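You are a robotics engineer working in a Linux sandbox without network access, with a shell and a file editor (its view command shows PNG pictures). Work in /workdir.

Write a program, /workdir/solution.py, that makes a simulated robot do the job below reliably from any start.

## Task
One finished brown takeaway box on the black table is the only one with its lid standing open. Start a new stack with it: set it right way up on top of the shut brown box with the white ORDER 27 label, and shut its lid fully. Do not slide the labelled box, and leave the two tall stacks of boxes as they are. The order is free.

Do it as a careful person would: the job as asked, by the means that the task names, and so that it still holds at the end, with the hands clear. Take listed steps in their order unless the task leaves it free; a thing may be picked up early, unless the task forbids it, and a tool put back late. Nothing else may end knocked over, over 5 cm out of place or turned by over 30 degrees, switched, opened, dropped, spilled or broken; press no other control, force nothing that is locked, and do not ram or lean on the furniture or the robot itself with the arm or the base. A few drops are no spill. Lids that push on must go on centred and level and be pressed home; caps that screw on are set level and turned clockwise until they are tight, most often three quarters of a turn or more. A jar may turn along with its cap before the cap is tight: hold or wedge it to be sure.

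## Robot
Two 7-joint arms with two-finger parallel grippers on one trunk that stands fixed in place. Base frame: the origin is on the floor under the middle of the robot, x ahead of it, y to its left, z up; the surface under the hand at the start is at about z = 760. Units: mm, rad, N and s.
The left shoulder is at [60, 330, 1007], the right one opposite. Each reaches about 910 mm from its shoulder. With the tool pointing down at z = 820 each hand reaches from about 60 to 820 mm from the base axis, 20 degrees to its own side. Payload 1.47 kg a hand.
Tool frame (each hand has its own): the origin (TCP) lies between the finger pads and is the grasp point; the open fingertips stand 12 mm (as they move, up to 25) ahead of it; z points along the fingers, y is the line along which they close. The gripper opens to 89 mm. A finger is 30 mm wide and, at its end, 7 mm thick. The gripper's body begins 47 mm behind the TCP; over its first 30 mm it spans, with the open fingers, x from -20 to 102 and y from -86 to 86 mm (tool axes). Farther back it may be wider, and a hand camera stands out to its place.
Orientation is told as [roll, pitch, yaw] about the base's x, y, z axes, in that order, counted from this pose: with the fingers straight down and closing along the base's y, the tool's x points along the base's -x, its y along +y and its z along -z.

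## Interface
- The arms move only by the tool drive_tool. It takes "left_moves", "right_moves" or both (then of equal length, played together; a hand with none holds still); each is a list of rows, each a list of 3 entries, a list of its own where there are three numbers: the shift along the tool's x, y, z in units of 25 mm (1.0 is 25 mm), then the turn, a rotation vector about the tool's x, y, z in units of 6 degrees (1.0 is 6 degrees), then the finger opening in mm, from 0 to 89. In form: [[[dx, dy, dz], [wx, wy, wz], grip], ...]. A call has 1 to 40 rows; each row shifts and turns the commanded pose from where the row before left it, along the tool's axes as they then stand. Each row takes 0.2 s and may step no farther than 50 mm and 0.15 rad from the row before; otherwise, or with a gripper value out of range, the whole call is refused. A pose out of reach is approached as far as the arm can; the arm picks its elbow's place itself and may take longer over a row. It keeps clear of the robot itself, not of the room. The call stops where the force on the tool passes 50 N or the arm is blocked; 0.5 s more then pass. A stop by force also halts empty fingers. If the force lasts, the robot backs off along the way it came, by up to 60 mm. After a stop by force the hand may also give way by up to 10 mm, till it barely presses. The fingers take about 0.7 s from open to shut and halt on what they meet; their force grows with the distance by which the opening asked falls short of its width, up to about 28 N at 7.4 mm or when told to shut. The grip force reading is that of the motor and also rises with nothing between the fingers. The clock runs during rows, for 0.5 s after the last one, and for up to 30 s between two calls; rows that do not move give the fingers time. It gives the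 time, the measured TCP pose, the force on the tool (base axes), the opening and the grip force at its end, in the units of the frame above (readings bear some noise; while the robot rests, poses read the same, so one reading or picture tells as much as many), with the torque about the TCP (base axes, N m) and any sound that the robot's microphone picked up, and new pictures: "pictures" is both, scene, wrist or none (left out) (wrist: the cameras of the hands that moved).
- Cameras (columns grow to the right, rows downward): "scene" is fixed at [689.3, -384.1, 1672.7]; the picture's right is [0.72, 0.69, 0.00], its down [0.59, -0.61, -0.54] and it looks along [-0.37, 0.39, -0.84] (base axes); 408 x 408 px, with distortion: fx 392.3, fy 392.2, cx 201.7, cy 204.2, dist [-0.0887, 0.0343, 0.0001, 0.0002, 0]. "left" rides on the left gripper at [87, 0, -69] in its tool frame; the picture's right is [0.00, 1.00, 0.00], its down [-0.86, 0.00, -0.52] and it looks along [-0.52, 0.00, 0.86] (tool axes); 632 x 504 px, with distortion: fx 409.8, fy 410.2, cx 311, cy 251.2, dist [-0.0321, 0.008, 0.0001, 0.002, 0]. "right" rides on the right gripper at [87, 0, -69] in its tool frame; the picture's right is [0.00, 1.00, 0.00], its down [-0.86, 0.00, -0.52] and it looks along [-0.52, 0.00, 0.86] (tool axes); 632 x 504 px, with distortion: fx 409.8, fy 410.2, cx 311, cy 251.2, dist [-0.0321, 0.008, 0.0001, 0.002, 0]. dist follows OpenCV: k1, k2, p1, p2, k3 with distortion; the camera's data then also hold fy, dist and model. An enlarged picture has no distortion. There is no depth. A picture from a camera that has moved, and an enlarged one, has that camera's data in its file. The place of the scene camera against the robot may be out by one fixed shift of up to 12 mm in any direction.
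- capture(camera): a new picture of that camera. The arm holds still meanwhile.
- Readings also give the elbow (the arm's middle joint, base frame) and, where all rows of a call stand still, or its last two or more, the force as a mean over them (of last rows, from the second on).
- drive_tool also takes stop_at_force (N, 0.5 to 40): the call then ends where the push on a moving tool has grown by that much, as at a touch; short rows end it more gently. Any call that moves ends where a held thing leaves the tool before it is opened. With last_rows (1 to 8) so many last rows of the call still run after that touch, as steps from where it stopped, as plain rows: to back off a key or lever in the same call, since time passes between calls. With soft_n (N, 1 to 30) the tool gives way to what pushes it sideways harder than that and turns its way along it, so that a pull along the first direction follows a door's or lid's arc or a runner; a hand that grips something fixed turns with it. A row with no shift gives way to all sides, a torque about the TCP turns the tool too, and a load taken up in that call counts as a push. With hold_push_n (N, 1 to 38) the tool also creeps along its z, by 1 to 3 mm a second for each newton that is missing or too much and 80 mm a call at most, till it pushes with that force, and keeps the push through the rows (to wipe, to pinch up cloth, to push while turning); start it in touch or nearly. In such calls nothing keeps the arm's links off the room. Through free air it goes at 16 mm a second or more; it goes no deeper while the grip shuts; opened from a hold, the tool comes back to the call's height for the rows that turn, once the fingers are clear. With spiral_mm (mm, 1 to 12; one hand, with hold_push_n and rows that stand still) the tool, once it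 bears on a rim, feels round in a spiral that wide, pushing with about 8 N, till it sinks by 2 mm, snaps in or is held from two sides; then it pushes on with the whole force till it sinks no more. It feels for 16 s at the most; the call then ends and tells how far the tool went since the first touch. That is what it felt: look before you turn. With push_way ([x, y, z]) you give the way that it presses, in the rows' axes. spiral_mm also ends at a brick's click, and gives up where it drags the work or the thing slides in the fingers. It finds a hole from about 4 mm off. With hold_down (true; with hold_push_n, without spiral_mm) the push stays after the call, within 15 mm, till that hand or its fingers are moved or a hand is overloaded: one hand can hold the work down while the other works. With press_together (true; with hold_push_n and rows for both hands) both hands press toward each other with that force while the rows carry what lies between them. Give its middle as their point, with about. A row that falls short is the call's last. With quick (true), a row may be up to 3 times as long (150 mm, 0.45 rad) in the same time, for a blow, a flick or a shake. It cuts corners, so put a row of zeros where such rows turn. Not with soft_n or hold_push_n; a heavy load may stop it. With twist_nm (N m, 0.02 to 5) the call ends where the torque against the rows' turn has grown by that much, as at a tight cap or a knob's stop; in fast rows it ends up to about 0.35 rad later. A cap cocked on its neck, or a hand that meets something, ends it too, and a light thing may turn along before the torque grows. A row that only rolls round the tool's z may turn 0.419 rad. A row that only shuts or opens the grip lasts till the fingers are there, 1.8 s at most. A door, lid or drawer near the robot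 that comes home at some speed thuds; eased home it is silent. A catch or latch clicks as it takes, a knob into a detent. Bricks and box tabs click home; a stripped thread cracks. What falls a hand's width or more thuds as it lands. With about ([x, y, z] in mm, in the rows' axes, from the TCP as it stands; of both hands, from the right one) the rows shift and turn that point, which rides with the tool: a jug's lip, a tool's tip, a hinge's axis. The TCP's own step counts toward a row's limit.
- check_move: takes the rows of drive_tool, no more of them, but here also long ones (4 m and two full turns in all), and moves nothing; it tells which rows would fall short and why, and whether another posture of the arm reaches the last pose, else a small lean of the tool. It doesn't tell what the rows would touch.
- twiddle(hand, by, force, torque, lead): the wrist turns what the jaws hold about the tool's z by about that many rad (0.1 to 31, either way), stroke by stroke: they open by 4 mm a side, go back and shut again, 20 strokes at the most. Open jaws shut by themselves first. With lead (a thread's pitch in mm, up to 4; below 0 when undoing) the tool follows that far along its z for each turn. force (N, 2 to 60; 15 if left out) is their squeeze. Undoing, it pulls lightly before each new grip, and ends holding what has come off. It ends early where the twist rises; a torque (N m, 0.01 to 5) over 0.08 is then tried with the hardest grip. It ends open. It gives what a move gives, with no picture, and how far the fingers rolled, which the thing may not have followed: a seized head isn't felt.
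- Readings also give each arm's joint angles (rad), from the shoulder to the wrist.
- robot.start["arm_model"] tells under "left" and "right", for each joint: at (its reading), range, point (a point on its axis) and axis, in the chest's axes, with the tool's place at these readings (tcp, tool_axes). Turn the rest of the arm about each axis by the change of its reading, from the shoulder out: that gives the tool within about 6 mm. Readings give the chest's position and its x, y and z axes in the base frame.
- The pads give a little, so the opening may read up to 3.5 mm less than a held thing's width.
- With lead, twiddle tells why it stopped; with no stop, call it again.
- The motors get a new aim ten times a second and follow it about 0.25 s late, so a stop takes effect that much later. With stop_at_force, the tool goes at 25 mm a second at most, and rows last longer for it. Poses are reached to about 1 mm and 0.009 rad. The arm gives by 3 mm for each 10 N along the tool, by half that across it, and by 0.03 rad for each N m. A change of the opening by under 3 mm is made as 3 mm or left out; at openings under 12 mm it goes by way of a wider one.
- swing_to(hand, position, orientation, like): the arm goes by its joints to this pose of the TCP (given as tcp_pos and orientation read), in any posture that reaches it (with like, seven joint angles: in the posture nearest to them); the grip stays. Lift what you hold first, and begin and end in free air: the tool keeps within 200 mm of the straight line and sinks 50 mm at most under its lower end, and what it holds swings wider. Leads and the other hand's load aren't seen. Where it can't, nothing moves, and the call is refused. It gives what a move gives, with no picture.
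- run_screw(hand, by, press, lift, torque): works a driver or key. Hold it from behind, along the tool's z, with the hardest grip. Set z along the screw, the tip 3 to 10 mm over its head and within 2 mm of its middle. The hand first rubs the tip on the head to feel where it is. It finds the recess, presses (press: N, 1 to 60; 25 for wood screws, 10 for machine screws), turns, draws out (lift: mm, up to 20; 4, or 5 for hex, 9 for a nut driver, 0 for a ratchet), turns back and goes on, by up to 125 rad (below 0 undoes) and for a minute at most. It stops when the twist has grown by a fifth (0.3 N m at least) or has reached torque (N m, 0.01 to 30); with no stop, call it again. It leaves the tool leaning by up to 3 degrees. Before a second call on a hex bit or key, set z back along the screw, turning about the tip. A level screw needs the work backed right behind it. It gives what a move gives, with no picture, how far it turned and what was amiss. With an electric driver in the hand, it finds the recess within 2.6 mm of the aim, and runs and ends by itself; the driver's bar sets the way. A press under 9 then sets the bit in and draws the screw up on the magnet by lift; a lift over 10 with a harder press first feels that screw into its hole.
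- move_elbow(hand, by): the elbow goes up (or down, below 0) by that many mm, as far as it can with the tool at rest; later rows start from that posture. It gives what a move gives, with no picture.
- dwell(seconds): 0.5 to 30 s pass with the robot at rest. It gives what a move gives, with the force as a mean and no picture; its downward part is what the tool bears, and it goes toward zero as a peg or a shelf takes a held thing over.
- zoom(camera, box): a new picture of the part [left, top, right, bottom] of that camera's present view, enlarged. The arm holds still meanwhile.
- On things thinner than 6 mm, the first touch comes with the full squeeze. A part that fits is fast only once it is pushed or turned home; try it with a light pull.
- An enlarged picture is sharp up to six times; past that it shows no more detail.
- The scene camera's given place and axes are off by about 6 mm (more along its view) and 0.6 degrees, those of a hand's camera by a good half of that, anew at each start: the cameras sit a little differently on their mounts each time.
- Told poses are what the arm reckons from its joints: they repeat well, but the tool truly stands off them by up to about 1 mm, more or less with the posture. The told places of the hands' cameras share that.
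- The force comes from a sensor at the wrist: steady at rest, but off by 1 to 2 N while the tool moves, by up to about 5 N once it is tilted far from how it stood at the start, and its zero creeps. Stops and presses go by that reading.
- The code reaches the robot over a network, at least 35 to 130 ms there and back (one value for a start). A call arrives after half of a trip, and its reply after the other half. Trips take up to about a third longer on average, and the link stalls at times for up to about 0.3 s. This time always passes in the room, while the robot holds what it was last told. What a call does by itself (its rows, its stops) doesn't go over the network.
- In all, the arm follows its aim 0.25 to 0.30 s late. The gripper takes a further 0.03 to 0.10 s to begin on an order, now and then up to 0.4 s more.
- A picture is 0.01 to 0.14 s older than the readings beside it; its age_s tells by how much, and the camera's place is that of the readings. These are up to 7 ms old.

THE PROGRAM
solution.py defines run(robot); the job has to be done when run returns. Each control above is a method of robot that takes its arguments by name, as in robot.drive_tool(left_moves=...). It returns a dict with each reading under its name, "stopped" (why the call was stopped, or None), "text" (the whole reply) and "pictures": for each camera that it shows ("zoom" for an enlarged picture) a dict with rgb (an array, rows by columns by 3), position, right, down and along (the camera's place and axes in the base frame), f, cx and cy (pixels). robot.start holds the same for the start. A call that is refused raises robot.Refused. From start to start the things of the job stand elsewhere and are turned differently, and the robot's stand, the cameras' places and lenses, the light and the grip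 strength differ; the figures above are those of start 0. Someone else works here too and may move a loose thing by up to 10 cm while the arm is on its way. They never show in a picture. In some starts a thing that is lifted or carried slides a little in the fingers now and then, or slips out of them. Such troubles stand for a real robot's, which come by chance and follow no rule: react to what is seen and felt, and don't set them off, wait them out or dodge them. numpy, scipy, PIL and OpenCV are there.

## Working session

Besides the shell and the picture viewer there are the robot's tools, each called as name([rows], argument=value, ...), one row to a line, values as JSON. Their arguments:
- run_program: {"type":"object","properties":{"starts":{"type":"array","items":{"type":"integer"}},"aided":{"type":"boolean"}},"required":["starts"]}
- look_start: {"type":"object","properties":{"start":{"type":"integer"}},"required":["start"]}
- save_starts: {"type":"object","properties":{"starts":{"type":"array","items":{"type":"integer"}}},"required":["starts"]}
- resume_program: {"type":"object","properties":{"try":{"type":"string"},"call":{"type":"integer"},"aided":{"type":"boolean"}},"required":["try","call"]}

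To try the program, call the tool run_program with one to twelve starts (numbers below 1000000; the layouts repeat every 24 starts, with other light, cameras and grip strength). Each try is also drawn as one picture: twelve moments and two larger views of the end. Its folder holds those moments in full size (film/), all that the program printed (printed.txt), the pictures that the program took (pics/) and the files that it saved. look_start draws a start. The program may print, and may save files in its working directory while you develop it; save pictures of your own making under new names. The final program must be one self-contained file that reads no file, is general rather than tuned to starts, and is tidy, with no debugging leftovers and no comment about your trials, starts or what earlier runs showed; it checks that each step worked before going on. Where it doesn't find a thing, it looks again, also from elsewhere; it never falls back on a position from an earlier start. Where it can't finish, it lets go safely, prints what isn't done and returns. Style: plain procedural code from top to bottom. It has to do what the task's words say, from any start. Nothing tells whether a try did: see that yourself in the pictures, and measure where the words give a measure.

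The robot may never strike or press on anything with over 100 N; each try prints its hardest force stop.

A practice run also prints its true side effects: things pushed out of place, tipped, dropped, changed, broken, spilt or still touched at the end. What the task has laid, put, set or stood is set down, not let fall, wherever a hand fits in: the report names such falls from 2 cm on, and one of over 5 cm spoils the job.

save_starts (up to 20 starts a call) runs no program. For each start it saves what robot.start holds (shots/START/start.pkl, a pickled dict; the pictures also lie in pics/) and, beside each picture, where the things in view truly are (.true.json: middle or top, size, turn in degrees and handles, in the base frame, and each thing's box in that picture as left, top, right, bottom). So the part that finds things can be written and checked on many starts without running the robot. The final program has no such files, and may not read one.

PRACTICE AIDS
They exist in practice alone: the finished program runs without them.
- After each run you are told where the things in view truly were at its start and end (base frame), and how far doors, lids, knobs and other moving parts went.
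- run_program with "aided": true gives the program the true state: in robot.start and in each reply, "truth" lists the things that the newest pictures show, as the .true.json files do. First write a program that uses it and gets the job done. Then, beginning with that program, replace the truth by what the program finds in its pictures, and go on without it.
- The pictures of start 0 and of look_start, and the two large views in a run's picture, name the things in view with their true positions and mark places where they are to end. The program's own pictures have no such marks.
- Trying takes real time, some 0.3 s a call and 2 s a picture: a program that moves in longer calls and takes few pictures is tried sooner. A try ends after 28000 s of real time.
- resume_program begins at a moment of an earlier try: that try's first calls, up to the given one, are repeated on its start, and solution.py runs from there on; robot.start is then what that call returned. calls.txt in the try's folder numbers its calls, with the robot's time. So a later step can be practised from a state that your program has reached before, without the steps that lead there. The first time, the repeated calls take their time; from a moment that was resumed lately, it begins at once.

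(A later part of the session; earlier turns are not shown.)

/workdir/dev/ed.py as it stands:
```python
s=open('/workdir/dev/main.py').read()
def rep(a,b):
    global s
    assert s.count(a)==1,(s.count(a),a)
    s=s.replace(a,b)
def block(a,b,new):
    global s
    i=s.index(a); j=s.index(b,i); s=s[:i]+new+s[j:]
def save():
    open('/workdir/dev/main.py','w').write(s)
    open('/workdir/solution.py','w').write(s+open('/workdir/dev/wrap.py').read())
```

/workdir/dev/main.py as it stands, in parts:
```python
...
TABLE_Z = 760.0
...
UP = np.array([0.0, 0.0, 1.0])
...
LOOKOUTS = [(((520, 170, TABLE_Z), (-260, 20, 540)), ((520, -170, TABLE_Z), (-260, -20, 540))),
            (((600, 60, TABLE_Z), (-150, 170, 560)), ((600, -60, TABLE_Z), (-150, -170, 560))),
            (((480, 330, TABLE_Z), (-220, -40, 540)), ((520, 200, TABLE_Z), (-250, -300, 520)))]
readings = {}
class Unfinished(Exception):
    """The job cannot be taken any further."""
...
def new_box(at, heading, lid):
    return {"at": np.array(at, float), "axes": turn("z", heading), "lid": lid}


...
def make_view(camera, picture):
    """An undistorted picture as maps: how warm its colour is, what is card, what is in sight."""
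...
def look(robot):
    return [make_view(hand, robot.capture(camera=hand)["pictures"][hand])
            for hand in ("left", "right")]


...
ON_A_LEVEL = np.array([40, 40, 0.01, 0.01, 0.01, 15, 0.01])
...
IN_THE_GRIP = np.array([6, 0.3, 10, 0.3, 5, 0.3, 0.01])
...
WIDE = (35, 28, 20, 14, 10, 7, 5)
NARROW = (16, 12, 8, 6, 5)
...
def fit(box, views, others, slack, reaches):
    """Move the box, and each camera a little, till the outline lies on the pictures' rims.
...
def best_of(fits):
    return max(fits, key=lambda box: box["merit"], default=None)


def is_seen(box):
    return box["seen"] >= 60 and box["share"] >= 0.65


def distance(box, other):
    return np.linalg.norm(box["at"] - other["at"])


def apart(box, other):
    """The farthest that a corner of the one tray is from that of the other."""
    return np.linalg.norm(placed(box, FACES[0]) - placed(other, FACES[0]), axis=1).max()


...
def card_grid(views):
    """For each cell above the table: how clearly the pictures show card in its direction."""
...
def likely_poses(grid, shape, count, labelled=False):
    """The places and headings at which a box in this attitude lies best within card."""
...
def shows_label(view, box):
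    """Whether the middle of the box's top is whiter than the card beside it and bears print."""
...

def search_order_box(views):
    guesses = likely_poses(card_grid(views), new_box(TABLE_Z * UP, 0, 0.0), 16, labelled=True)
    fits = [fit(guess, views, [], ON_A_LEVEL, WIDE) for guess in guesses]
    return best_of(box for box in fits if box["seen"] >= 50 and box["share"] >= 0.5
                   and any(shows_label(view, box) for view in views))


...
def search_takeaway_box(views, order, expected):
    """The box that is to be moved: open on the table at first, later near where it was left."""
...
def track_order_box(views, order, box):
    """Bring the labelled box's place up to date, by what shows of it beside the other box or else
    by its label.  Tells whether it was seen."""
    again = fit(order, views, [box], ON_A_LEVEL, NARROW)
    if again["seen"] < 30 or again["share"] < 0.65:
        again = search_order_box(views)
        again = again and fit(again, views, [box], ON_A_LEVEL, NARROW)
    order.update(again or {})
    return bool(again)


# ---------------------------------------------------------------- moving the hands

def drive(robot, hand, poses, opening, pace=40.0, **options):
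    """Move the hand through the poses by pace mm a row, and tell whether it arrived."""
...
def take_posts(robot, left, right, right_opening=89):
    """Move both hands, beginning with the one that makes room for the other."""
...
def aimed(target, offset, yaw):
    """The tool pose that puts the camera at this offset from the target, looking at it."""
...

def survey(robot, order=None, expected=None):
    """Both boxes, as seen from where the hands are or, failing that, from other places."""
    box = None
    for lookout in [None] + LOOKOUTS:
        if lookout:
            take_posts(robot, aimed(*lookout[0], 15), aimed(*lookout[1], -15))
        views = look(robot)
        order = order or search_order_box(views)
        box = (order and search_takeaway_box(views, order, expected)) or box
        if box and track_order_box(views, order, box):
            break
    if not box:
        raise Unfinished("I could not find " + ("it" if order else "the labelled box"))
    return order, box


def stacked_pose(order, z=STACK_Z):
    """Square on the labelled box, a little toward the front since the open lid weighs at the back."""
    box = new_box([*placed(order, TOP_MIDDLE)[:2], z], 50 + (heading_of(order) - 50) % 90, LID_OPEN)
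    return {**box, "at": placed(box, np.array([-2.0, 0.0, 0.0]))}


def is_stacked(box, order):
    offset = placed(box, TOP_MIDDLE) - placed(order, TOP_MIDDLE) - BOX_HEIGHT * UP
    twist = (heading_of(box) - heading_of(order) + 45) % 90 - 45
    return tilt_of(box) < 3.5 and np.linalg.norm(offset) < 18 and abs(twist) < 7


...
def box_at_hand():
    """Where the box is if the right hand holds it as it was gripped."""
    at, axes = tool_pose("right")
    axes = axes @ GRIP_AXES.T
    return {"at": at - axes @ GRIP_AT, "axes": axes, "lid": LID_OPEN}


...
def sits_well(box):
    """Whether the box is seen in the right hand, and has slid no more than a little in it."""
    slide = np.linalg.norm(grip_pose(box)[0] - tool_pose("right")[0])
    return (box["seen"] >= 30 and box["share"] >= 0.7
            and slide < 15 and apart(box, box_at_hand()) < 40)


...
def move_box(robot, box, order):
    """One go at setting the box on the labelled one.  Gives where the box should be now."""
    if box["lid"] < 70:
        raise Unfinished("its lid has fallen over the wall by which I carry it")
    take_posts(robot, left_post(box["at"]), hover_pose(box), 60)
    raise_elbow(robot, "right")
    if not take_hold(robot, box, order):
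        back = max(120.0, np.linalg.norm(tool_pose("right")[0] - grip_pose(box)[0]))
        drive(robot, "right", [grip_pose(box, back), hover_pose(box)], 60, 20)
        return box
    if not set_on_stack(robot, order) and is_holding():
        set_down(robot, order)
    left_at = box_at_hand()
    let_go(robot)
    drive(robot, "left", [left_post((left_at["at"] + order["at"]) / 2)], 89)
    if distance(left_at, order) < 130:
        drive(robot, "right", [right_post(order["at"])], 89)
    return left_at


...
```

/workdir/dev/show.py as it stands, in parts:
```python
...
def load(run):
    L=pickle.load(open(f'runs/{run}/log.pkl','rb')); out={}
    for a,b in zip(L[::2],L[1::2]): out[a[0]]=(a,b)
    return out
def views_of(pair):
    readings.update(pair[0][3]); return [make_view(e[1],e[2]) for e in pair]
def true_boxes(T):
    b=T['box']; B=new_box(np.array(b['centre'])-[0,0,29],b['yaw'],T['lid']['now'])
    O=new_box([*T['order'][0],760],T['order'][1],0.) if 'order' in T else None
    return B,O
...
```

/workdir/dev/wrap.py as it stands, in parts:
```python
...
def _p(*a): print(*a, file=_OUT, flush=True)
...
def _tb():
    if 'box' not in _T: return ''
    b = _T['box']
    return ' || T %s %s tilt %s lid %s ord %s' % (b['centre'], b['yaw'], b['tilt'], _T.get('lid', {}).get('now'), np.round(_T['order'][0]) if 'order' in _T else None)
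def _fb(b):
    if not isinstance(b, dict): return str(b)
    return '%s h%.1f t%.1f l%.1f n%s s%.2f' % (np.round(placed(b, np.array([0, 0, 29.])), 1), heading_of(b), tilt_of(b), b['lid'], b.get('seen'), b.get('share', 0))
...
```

View /workdir/dev/v.png

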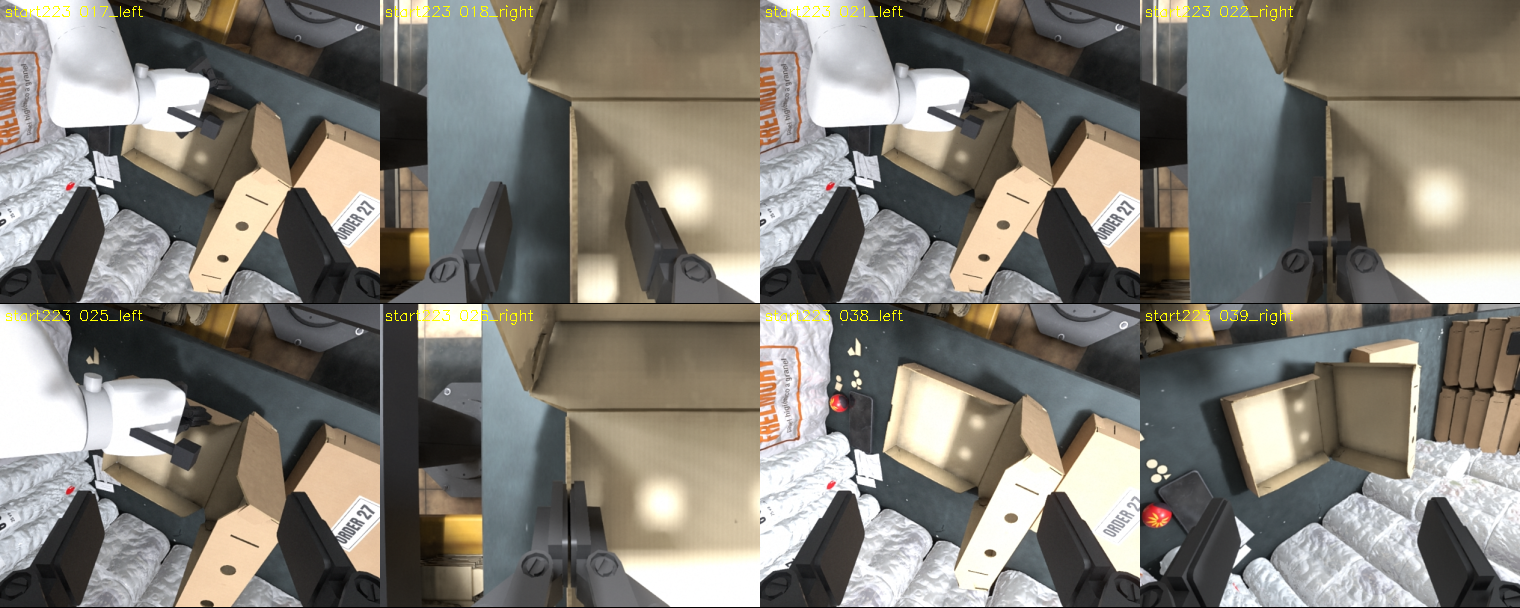

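```bash
cd /workdir; cat > dev/e7.py <<'E'

def do_job(robot):
    order = new_box([450, 227, TABLE_Z], -90, 0.0)
    views = look(robot)
    box = fit(box_at_hand(), views, [order], IN_THE_GRIP, WIDE)
    _p('hand', _fb(box_at_hand())); _p('fit', _fb(box), _tb())
    _p('again', _fb(fit(order, views, [box], ON_A_LEVEL, NARROW)))
    _p(track_order_box(views, order, box), sits_well(box))
E
cat dev/main.py dev/wrap.py dev/e7.py > solution.py; cat dev/t7.py
```

```text
"""replay all refit / search calls of logged runs with the current code, against the truth"""
import os; os.environ['OMP_NUM_THREADS']='1'; os.environ['OPENBLAS_NUM_THREADS']='1'
import sys,glob,re; sys.path.insert(0,'dev')
from show import *
from multiprocessing import Pool
cv2.setNumThreads(1)
def one(run):
    P=load(run); L=open(f'runs/{run}/log.txt').read().split('\n'); out=[]; n=0; k=0
    keys=sorted(P); kinds=[]
    for l in L:
        if l.startswith('refit<') or l.startswith('fit<set') or l.startswith('search_takeaway_box<'): kinds.append(l.split(':')[0])
    if len(kinds)!=len(keys): return [(run,'skip',len(kinds),len(keys))]
    for kind,n in zip(kinds,keys):
        T=P[n][1][4]
        if kind.startswith('fit') or 'order' not in T or T['box']['tilt']>0 or n==1: continue
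        V=views_of(P[n]); B,O=true_boxes(T)
        rs=np.random.RandomState(n); G={**B,'at':B['at']+np.r_[rs.uniform(-7,7,2),0],'axes':turn('z',rs.uniform(-1.5,1.5))@B['axes']}
        if kind.startswith('refit'): R=refit(G,V,O)
        else: R=search_takeaway_box(V,O,G)
        if R is None: out.append((run,n,kind,'none')); continue
        e=apart(R,B); good=is_seen(R) and e<15 and abs(R['lid']-B['lid'])<5 and tilt_of(R)<1
        out.append((run,n,kind,'ok' if good else 'BAD',round(e),round(tilt_of(R),1),round(R['lid']-B['lid'],1),R['seen'],round(R['share'],2)))
    return out
runs=[r.split('/')[1] for a in sys.argv[1:] for r in sorted(glob.glob(f'runs/{a}*'))]
R=sum(Pool().map(one,runs),[])
for r in R:
    if r[3]!='ok': print(*r)
for kind in sorted({r[2] for r in R if r[3]=='ok'}):
    A=np.array([r[4:] for r in R if r[3]=='ok' and r[2]==kind]); print(kind,len(A),'max',A.max(0),'min',A.min(0))
```

resume_program(try="029_start223", call=21, aided=true)

```text
start 223: the program ran to its end; ended at 21 s after 2 calls; force stops 0; side effects: near box is still touched; picture: runs/030_start223/film.png
truly, at the start (base frame, mm): takeaway box middle [470.0, -131.0, 789.0], turned 90.0 degrees; order box middle [450.0, 230.0, 789.0], turned -90.0 degrees; box lid middle [470.0, 50.0, 874.0], turned to 98.0 degrees (shut 0.0, open 98.0); box lid middle [450.0, 234.0, 808.0], turned to -0.0 degrees (shut 0.0, open 98.0)
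truly, at the end (base frame, mm): takeaway box middle [467.0, -131.0, 859.0], turned 90.0 degrees; order box middle [450.0, 230.0, 789.0], turned -90.0 degrees; box lid middle [467.0, 49.0, 944.0], turned to 98.0 degrees (shut 0.0, open 98.0); box lid middle [450.0, 234.0, 808.0], turned to -0.0 degrees (shut 0.0, open 98.0); cardboard scrap middle [381.0, -410.0, 761.0], turned -90.0 degrees; phone middle [562.0, -362.0, 765.0], turned -83.0 degrees; tray right corner tab middle [225.0, -343.0, 645.0], turned to -0.1 degrees (shut 90.0, open 0.0); tray right corner tab middle [224.0, -342.0, 639.0], turned to -0.0 degrees (shut 90.0, open 0.0); tray right corner tab middle [223.0, -323.0, 619.0], turned to 0.3 degrees (shut 90.0, open 0.0); tray right corner tab middle [225.0, -341.0, 635.0], turned to -0.0 degrees (shut 90.0, open 0.0); tray right corner tab middle [227.0, -328.0, 621.0], turned to 0.3 degrees (shut 90.0, open 0.0); tray right corner tab middle [224.0, -331.0, 623.0], turned to 0.3 degrees (shut 90.0, open 0.0); tray right corner tab middle [229.0, -327.0, 617.0], turned to 0.3 degrees (shut 90.0, open 0.0); tray right corner tab middle [225.0, -340.0, 631.0], turned to -0.0 degrees (shut 90.0, open 0.0); tray right corner tab middle [225.0, -338.0, 628.0], turned to -0.0 degrees (shut 90.0, open 0.0); tray right corner tab middle [224.0, -338.0, 625.0], turned to 0.2 degrees (shut 90.0, open 0.0)
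truly, parts that move: box lid turns from 0 (shut) to 98 (open) degrees: 98 at the start, 98 to 98 on the way, 98 at the end; box lid turns from 0 (shut) to 98 (open) degrees: -0 at the start, -0 to -0 on the way, -0 at the end; tray right flap turns from 90 (shut) to 0 (open) degrees: 16.5 at the start, 16.5 to 16.5 on the way, 16.5 at the end; tray right flap turns from 90 (shut) to 0 (open) degrees: 16.5 at the start, 16.5 to 16.5 on the way, 16.5 at the end; tray right flap turns from 90 (shut) to 0 (open) degrees: 0.1 at the start, 0.1 to 0.1 on the way, 0.1 at the end; box lid turns from 0 (shut) to 98 (open) degrees: 98 at the start, 98 to 98 on the way, 98 at the end; box lid turns from 0 (shut) to 98 (open) degrees: 98 at the start, 98 to 98 on the way, 98 at the end; box lid turns from 0 (shut) to 98 (open) degrees: 98 at the start, 98 to 98 on the way, 98 at the end
Done: the box stands on the labelled box with its lid shut.
```

```bash
cd /workdir; cp dev/main.py solution.py; cat runs/030_start223/log.txt; grep -h -A1 'search_order_box<track_order_box: \[' runs/0{16,17,21,22,24,26}_*/log.txt | cut -c1-170 | head -20; grep -h 'search_order_box<track_order_box: None' runs/0{16,17,21,22,24,26}_*/log.txt | wc -l
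```

```text
hand [ 467.1 -132.4  885.2] h90.2 t0.2 l98.0 nNone s0.00
fit [ 467.2 -133.   853.6] h90.2 t0.1 l98.0 n132 s0.99  || T [467.0, -131.0, 859.0] 90.0 tilt 0 lid 98.0 ord [450. 230.]
again [448.1 226.1 789. ] h-90.8 t0.0 l0.0 n29 s0.97
search_order_box<track_order_box: [ 503.  -130.6  789. ] h-89.2 t0.0 l0.0 n54 s0.79 (1.1s) || T [467.0, -131.0, 859.0] 90.0 tilt 0 lid 98.0 ord [450. 230.]
  ord True [ 503.  -127.6  789. ] h-90.5 t0.0 l0.0 n13 s0.68
True False
66
```

```bash
cd /workdir; cat dev/t2.py; cat dev/show.py | head -40
```

```text
import os; os.environ['OMP_NUM_THREADS']='1'; os.environ['OPENBLAS_NUM_THREADS']='1'
import sys,pickle,json,time; sys.path.insert(0,'dev')
from main import *
from multiprocessing import Pool
cv2.setNumThreads(1)
gain=np.array(eval(sys.argv[1]) if len(sys.argv)>1 else 1.0); verbose=len(sys.argv)>2
def one(s):
    d=pickle.load(open(f'shots/{s}/start.pkl','rb')); th=[]
    for c in ['scene','right','left']: th+=json.load(open(f'shots/{s}/pics/000_{c}.true.json'))['things']
    b=[t for t in th if t['name']=='takeaway box'][0]; c=np.array(b['centre'])-[0,0,29]
    o={12:(610,209,-75),17:(505,286,164),2:(523,256.5,86.5)}.get(s%24,(c[0]-20,c[1]+360.5,-90))
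    readings.update(d)
    for h in('left','right'): d['pictures'][h]['rgb']=np.clip(d['pictures'][h]['rgb']*gain,0,255).astype(np.uint8)
    V=[make_view(h,d['pictures'][h]) for h in('left','right')]
    Ot=new_box([o[0],o[1],760],o[2],0)
    px=project(V[0],placed(Ot,np.array([[x,y,64.] for x in(-80,80) for y in(-80,80)])))[0].astype(int); px=np.clip(px,0,[631,503])
    col=np.median(d['pictures']['left']['rgb'][px[:,1],px[:,0]],axis=0)
    O=search_order_box(V)
    if O is None: return s,'no order',col
    B=search_takeaway_box(V,O,None)
    if B is None: return s,'no box',col
    tr=track_order_box(V,O,B)
    eo=np.linalg.norm((placed(O,TOP_MIDDLE)-placed(Ot,TOP_MIDDLE))[:2]); eb=np.linalg.norm(B['at']-c)
    ok=tr and eo<22 and eb<15 and abs(heading_of(B)-b['yaw'])<3
    return s,'ok' if ok else 'BAD',col,round(eo),round(eb),O['seen'],round(O['share'],2),B['seen'],round(B['share'],2)
R=Pool().map(one,sorted(int(s) for s in os.listdir('shots')))
for r in R:
    if r[1]!='ok' or verbose: print(*r)
G=[r for r in R if r[1]=='ok']; A=np.array([r[3:] for r in G]); C=np.array([r[2] for r in R])
print(len(G),'of',len(R),'ok; max err',A[:,:2].max(0),'min n/share',A[:,2:].min(0),'top colour range',C.min(0),C.max(0))
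"""show.py run n1 n2 ... : draws the pairs of pictures whose left capture is call n, with the true boxes fitted"""
import sys,pickle; sys.path.insert(0,'dev')
import main as M
from main import *
from PIL import Image
def load(run):
    L=pickle.load(open(f'runs/{run}/log.pkl','rb')); out={}
    for a,b in zip(L[::2],L[1::2]): out[a[0]]=(a,b)
    return out
def views_of(pair):
    readings.update(pair[0][3]); return [make_view(e[1],e[2]) for e in pair]
def true_boxes(T):
    b=T['box']; B=new_box(np.array(b['centre'])-[0,0,29],b['yaw'],T['lid']['now'])
    O=new_box([*T['order'][0],760],T['order'][1],0.) if 'order' in T else None
    return B,O
def picture(view,pic,boxes):
    img=cv2.undistort(pic['rgb'],view['lens'],np.array(pic.get('dist',[0]*5),float)).copy()
    img=(img*(0.55+0.45*view['clear'][...,None])).astype(np.uint8)
    for b in boxes:
        others=[o for o in boxes if o is not b]
        keep={}
        old=M.sample
        gaps,rates,px=outline(view,b,others)
        for g,p in zip(gaps,px):
            cv2.circle(img,(int(round(p[0])),int(round(p[1]))),2,(255,0,0) if np.isnan(g) else (0,255,0) if abs(g)<3.5 else (255,255,0),-1)
    return img
def outline(view,b,others):
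    rec=[]; old=M.sample
    def spy(image,pixels):
        rec.append(pixels); return old(image,pixels)
    M.sample=spy
    try: g,r=M.match_outline(view,b,others,7)[:2]
    finally: M.sample=old
    if len(g)==0: return [],[],[]
    line=[p for p in rec if p.ndim==3][-1]
    return g,r,line[:,line.shape[1]//2]
if __name__=='__main__':
    rows=[]
    for arg in sys.argv[1:]:
        if '_start' in arg: P=load(arg); continue
```

```bash
cd /workdir; cat > dev/t8.py <<'E'
"""true and false candidates of the label search at the starts"""
import os; os.environ['OMP_NUM_THREADS']='1'; os.environ['OPENBLAS_NUM_THREADS']='1'
import sys,pickle,json; sys.path.insert(0,'dev')
from main import *
from multiprocessing import Pool
cv2.setNumThreads(1)
def one(a):
    s,gain=a
    d=pickle.load(open(f'shots/{s}/start.pkl','rb')); th=[]
    for c in ['scene','right','left']: th+=json.load(open(f'shots/{s}/pics/000_{c}.true.json'))['things']
    b=[t for t in th if t['name']=='takeaway box'][0]; c=np.array(b['centre'])
    o={12:(610,209,-75),17:(505,286,164),2:(523,256.5,86.5)}.get(s%24,(c[0]-20,c[1]+360.5,-90))
    readings.update(d)
    for h in('left','right'): d['pictures'][h]['rgb']=np.clip(d['pictures'][h]['rgb']*gain,0,255).astype(np.uint8)
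    V=[make_view(h,d['pictures'][h]) for h in('left','right')]
    G=likely_poses(card_grid(V), new_box(TABLE_Z * UP, 0, 0.0), 16, labelled=True)
    F=[fit(g,V,[],ON_A_LEVEL,WIDE) for g in G]
    F=[f for f in F if any(shows_label(v,f) for v in V)]
    T=best_of(f for f in F if np.linalg.norm(f['at'][:2]-o[:2])<30); X=best_of(f for f in F if np.linalg.norm(f['at'][:2]-o[:2])>=30 and f['seen']>=40 and f['share']>=.4)
    g=lambda f:(f['seen'],round(f['share'],2),round(f['merit'])) if f else None
    return s,g(T),g(X)
for gain in (1.0,1.25,0.6):
    R=Pool().map(one,[(int(s),gain) for s in sorted(os.listdir('shots'))])
    T=np.array([r[1] for r in R if r[1]]); print('gain',gain,'true',len(T),'min',T.min(0),'p5',np.percentile(T,5,axis=0),'missing',[r for r in R if not r[1]]); print('  false',[r for r in R if r[2]][:12], sum(1 for r in R if r[2]))
E
time python dev/t8.py
```

```text
gain 1.0 true 84 min [100.    0.9  77. ] p5 [129.6    0.96 100.15] missing []
  false [(102, (154, 0.99, 129), (51, 0.55, 20)), (104, (158, 0.96, 129), (64, 0.53, 26)), (106, (138, 1.0, 110), (45, 0.51, 17)), (107, (155, 0.97, 106), (63, 0.5, 22)), (109, (139, 0.99, 114), (60, 0.49, 20)), (111, (163, 1.0, 127), (53, 0.49, 18)), (112, (150, 0.97, 127), (47, 0.49, 17)), (119, (210, 1.0, 165), (59, 0.56, 24)), (12, (182, 0.96, 145), (61, 0.52, 26)), (124, (168, 0.99, 133), (48, 0.5, 18)), (126, (148, 0.98, 117), (61, 0.54, 23)), (127, (150, 0.99, 115), (59, 0.5, 21))] 38
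gain 1.25 true 76 min [80.    0.91 65.  ] p5 [112.5    0.95  91.75] missing [(103, None, None), (114, None, None), (116, None, (42, 0.46, 13)), (120, None, (43, 0.49, 16)), (132, None, None), (136, None, None), (144, None, None), (157, None, None)]
  false [(104, (159, 0.96, 128), (54, 0.51, 21)), (107, (158, 0.99, 117), (45, 0.52, 20)), (111, (160, 1.0, 124), (48, 0.51, 17)), (112, (157, 0.99, 118), (52, 0.51, 17)), (116, None, (42, 0.46, 13)), (120, None, (43, 0.49, 16)), (126, (148, 0.98, 117), (52, 0.51, 19)), (130, (151, 0.99, 118), (67, 0.65, 28)), (133, (105, 0.93, 82), (42, 0.53, 16)), (134, (151, 0.96, 117), (46, 0.49, 16)), (137, (150, 0.97, 126), (49, 0.52, 23)), (139, (213, 1.0, 174), (54, 0.5, 19))] 32
gain 0.6 true 83 min [97.    0.92 76.  ] p5 [129.3    0.95 106.2 ] missing [(136, None, None)]
  false [(107, (154, 0.97, 109), (63, 0.5, 21)), (127, (150, 0.99, 118), (70, 0.56, 28)), (129, (153, 0.97, 122), (46, 0.43, 14)), (138, (147, 1.0, 119), (44, 0.47, 15)), (142, (171, 1.0, 143), (61, 0.5, 21)), (146, (147, 0.99, 136), (40, 0.4, 12)), (148, (167, 1.0, 144), (61, 0.53, 22)), (155, (164, 1.0, 128), (64, 0.54, 26)), (2, (104, 0.95, 76), (43, 0.63, 20))] 9
real	2m16.957s
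user	3m30.284s
sys	0m7.544s
```

```bash
cd /workdir; python - <<'E'
import sys; sys.path.insert(0,'dev')
from ed import *
rep('''def search_order_box(views):
''','''def search_order_box(views, others):
''')
rep('''    fits = [fit(guess, views, [], ON_A_LEVEL, WIDE) for guess in guesses]
    return best_of(box for box in fits if box["seen"] >= 50 and box["share"] >= 0.5
''','''    fits = [fit(guess, views, others, ON_A_LEVEL, WIDE) for guess in guesses]
    return best_of(box for box in fits if is_seen(box) and box["share"] > 0.8
''')
rep('''def distance(box, other):
''','''def is_glimpsed(box):
    """Enough to confirm a box that is largely hidden."""
    return box["seen"] >= 30 and box["share"] >= 0.7


def distance(box, other):
''')
block('''    again = fit(order, views, [box], ON_A_LEVEL, NARROW)
    if again["seen"]''','''

# ---------------------------------------------------------------- moving the hands''','''    again = fit(order, views, [box], ON_A_LEVEL, NARROW)
    if not is_glimpsed(again):
        again = search_order_box(views, [box])
    if not again or distance(again, order) > 200:
        return False
    order.update(again)
    return True
''')
rep('''    return (box["seen"] >= 30 and box["share"] >= 0.7
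            and slide < 15 and apart(box, box_at_hand()) < 40)
''','''    return is_glimpsed(box) and slide < 15 and apart(box, box_at_hand()) < 40
''')
block('''def survey(''','''def stacked_pose(''','''def survey(robot, order=None, expected=None):
    """Both boxes, as seen from where the hands are.  If either is not seen, or the box seems to
    lie so that it cannot be worked on, the hands look from other places."""
    box = None
    for lookout in [None] + LOOKOUTS:
        if lookout:
            take_posts(robot, aimed(*lookout[0], 15), aimed(*lookout[1], -15))
        views = look(robot)
        if not expected:
            order = search_order_box(views, []) or order
        box = (order and search_takeaway_box(views, order, expected)) or box
        if box and track_order_box(views, order, box) and (can_grip(box) or is_stacked(box, order)):
            break
    if not box:
        raise Unfinished("I could not find " + ("it" if order else "the labelled box"))
    return order, box


def can_grip(box):
    return box["lid"] >= 70


''')
rep('''    if box["lid"] < 70:
''','''    if not can_grip(box):
''')
save()
E
sed -i 's/O=search_order_box(V)/O=search_order_box(V,[])/' dev/t2.py; python dev/t2.py
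cat > dev/t9.py <<'E'
"""replay track_order_box on all logged looks: it must never move the order box to a wrong place"""
import os; os.environ['OMP_NUM_THREADS']='1'; os.environ['OPENBLAS_NUM_THREADS']='1'
import sys,glob; sys.path.insert(0,'dev')
from show import *
from multiprocessing import Pool
cv2.setNumThreads(1)
def one(run):
    P=load(run); out=[]
    for n in sorted(P):
        T=P[n][1][4]
        if 'order' not in T or 'lid' not in T: continue
        V=views_of(P[n]); B,O=true_boxes(T)
        if readings['right_width']<5: B=fit(box_at_hand(),V,[O],IN_THE_GRIP,WIDE)
        elif T['box']['tilt']>0 or readings['right_tcp_pos'][2]<1000: continue
        for off in ((4,-3),(70,50)):
            G={**O,'at':O['at']+[*off,0]}
            r=track_order_box(V,G,B); e=np.linalg.norm((G['at']-O['at'])[:2])
            out.append((run,n,off[0],r,round(e),G.get('seen'),round(G.get('share',0),2)))
    return out
runs=[r.split('/')[1] for a in sys.argv[1:] for r in sorted(glob.glob(f'runs/{a}*'))]
R=sum(Pool().map(one,runs),[])
for off in (4,70):
    A=[r for r in R if r[2]==off]; print('offset',off,'n',len(A),'seen',sum(r[3] for r in A),'wrong',[r for r in A if r[3] and r[4]>16])
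E
time python dev/t9.py 030 026 024_start0 024_start137 021_start1
```

```text
84 of 84 ok; max err [10.  7.] min n/share [ 99.     0.96 219.     0.93] top colour range [173.  147.  109.5] [255.  254.5 223. ]
offset 4 n 192 seen 147 wrong []
offset 70 n 192 seen 50 wrong [('026_start205', 93, 70, True, 73, 48, 0.91), ('024_start0', 187, 70, True, 68, 47, 0.89), ('024_start0', 223, 70, True, 75, 51, 0.93), ('024_start0', 227, 70, True, 74, 31, 1.0), ('024_start137', 190, 70, True, 63, 30, 0.91), ('021_start108', 65, 70, True, 49, 32, 1.0), ('021_start108', 72, 70, True, 48, 32, 0.94), ('021_start108', 79, 70, True, 49, 30, 0.91), ('021_start108', 86, 70, True, 48, 31, 1.0), ('021_start108', 103, 70, True, 59, 37, 0.93), ('021_start108', 114, 70, True, 48, 32, 1.0), ('021_start108', 121, 70, True, 48, 32, 1.0), ('021_start114', 44, 70, True, 70, 33, 0.7), ('021_start128', 61, 70, True, 73, 48, 0.92), ('021_start132', 51, 70, True, 64, 46, 0.98), ('021_start132', 58, 70, True, 64, 46, 0.96), ('021_start132', 62, 70, True, 56, 35, 0.74), ('021_start132', 65, 70, True, 63, 46, 0.98), ('021_start132', 72, 70, True, 63, 45, 0.96), ('021_start132', 79, 70, True, 64, 46, 0.98), ('021_start132', 86, 70, True, 64, 46, 0.98), ('021_start132', 93, 70, True, 64, 46, 0.98), ('021_start132', 100, 70, True, 64, 46, 0.98), ('021_start132', 104, 70, True, 59, 42, 0.72), ('021_start132', 107, 70, True, 64, 46, 0.98), ('021_start132', 111, 70, True, 57, 36, 0.71), ('021_start136', 44, 70, True, 71, 50, 0.91), ('021_start136', 47, 70, True, 69, 31, 1.0), ('021_start144', 44, 70, True, 70, 49, 0.89), ('021_start144', 47, 70, True, 73, 30, 1.0), ('021_start146', 29, 70, True, 18, 64, 0.91)]
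real	1m12.916s
user	2m17.685s
sys	0m4.245s
```

```bash
cd /workdir; cp dev/main.py solution.py; md5sum solution.py; awk 'length>105' solution.py
```

```text
3be72d498de07b035f37f732a7d47b21  solution.py
```

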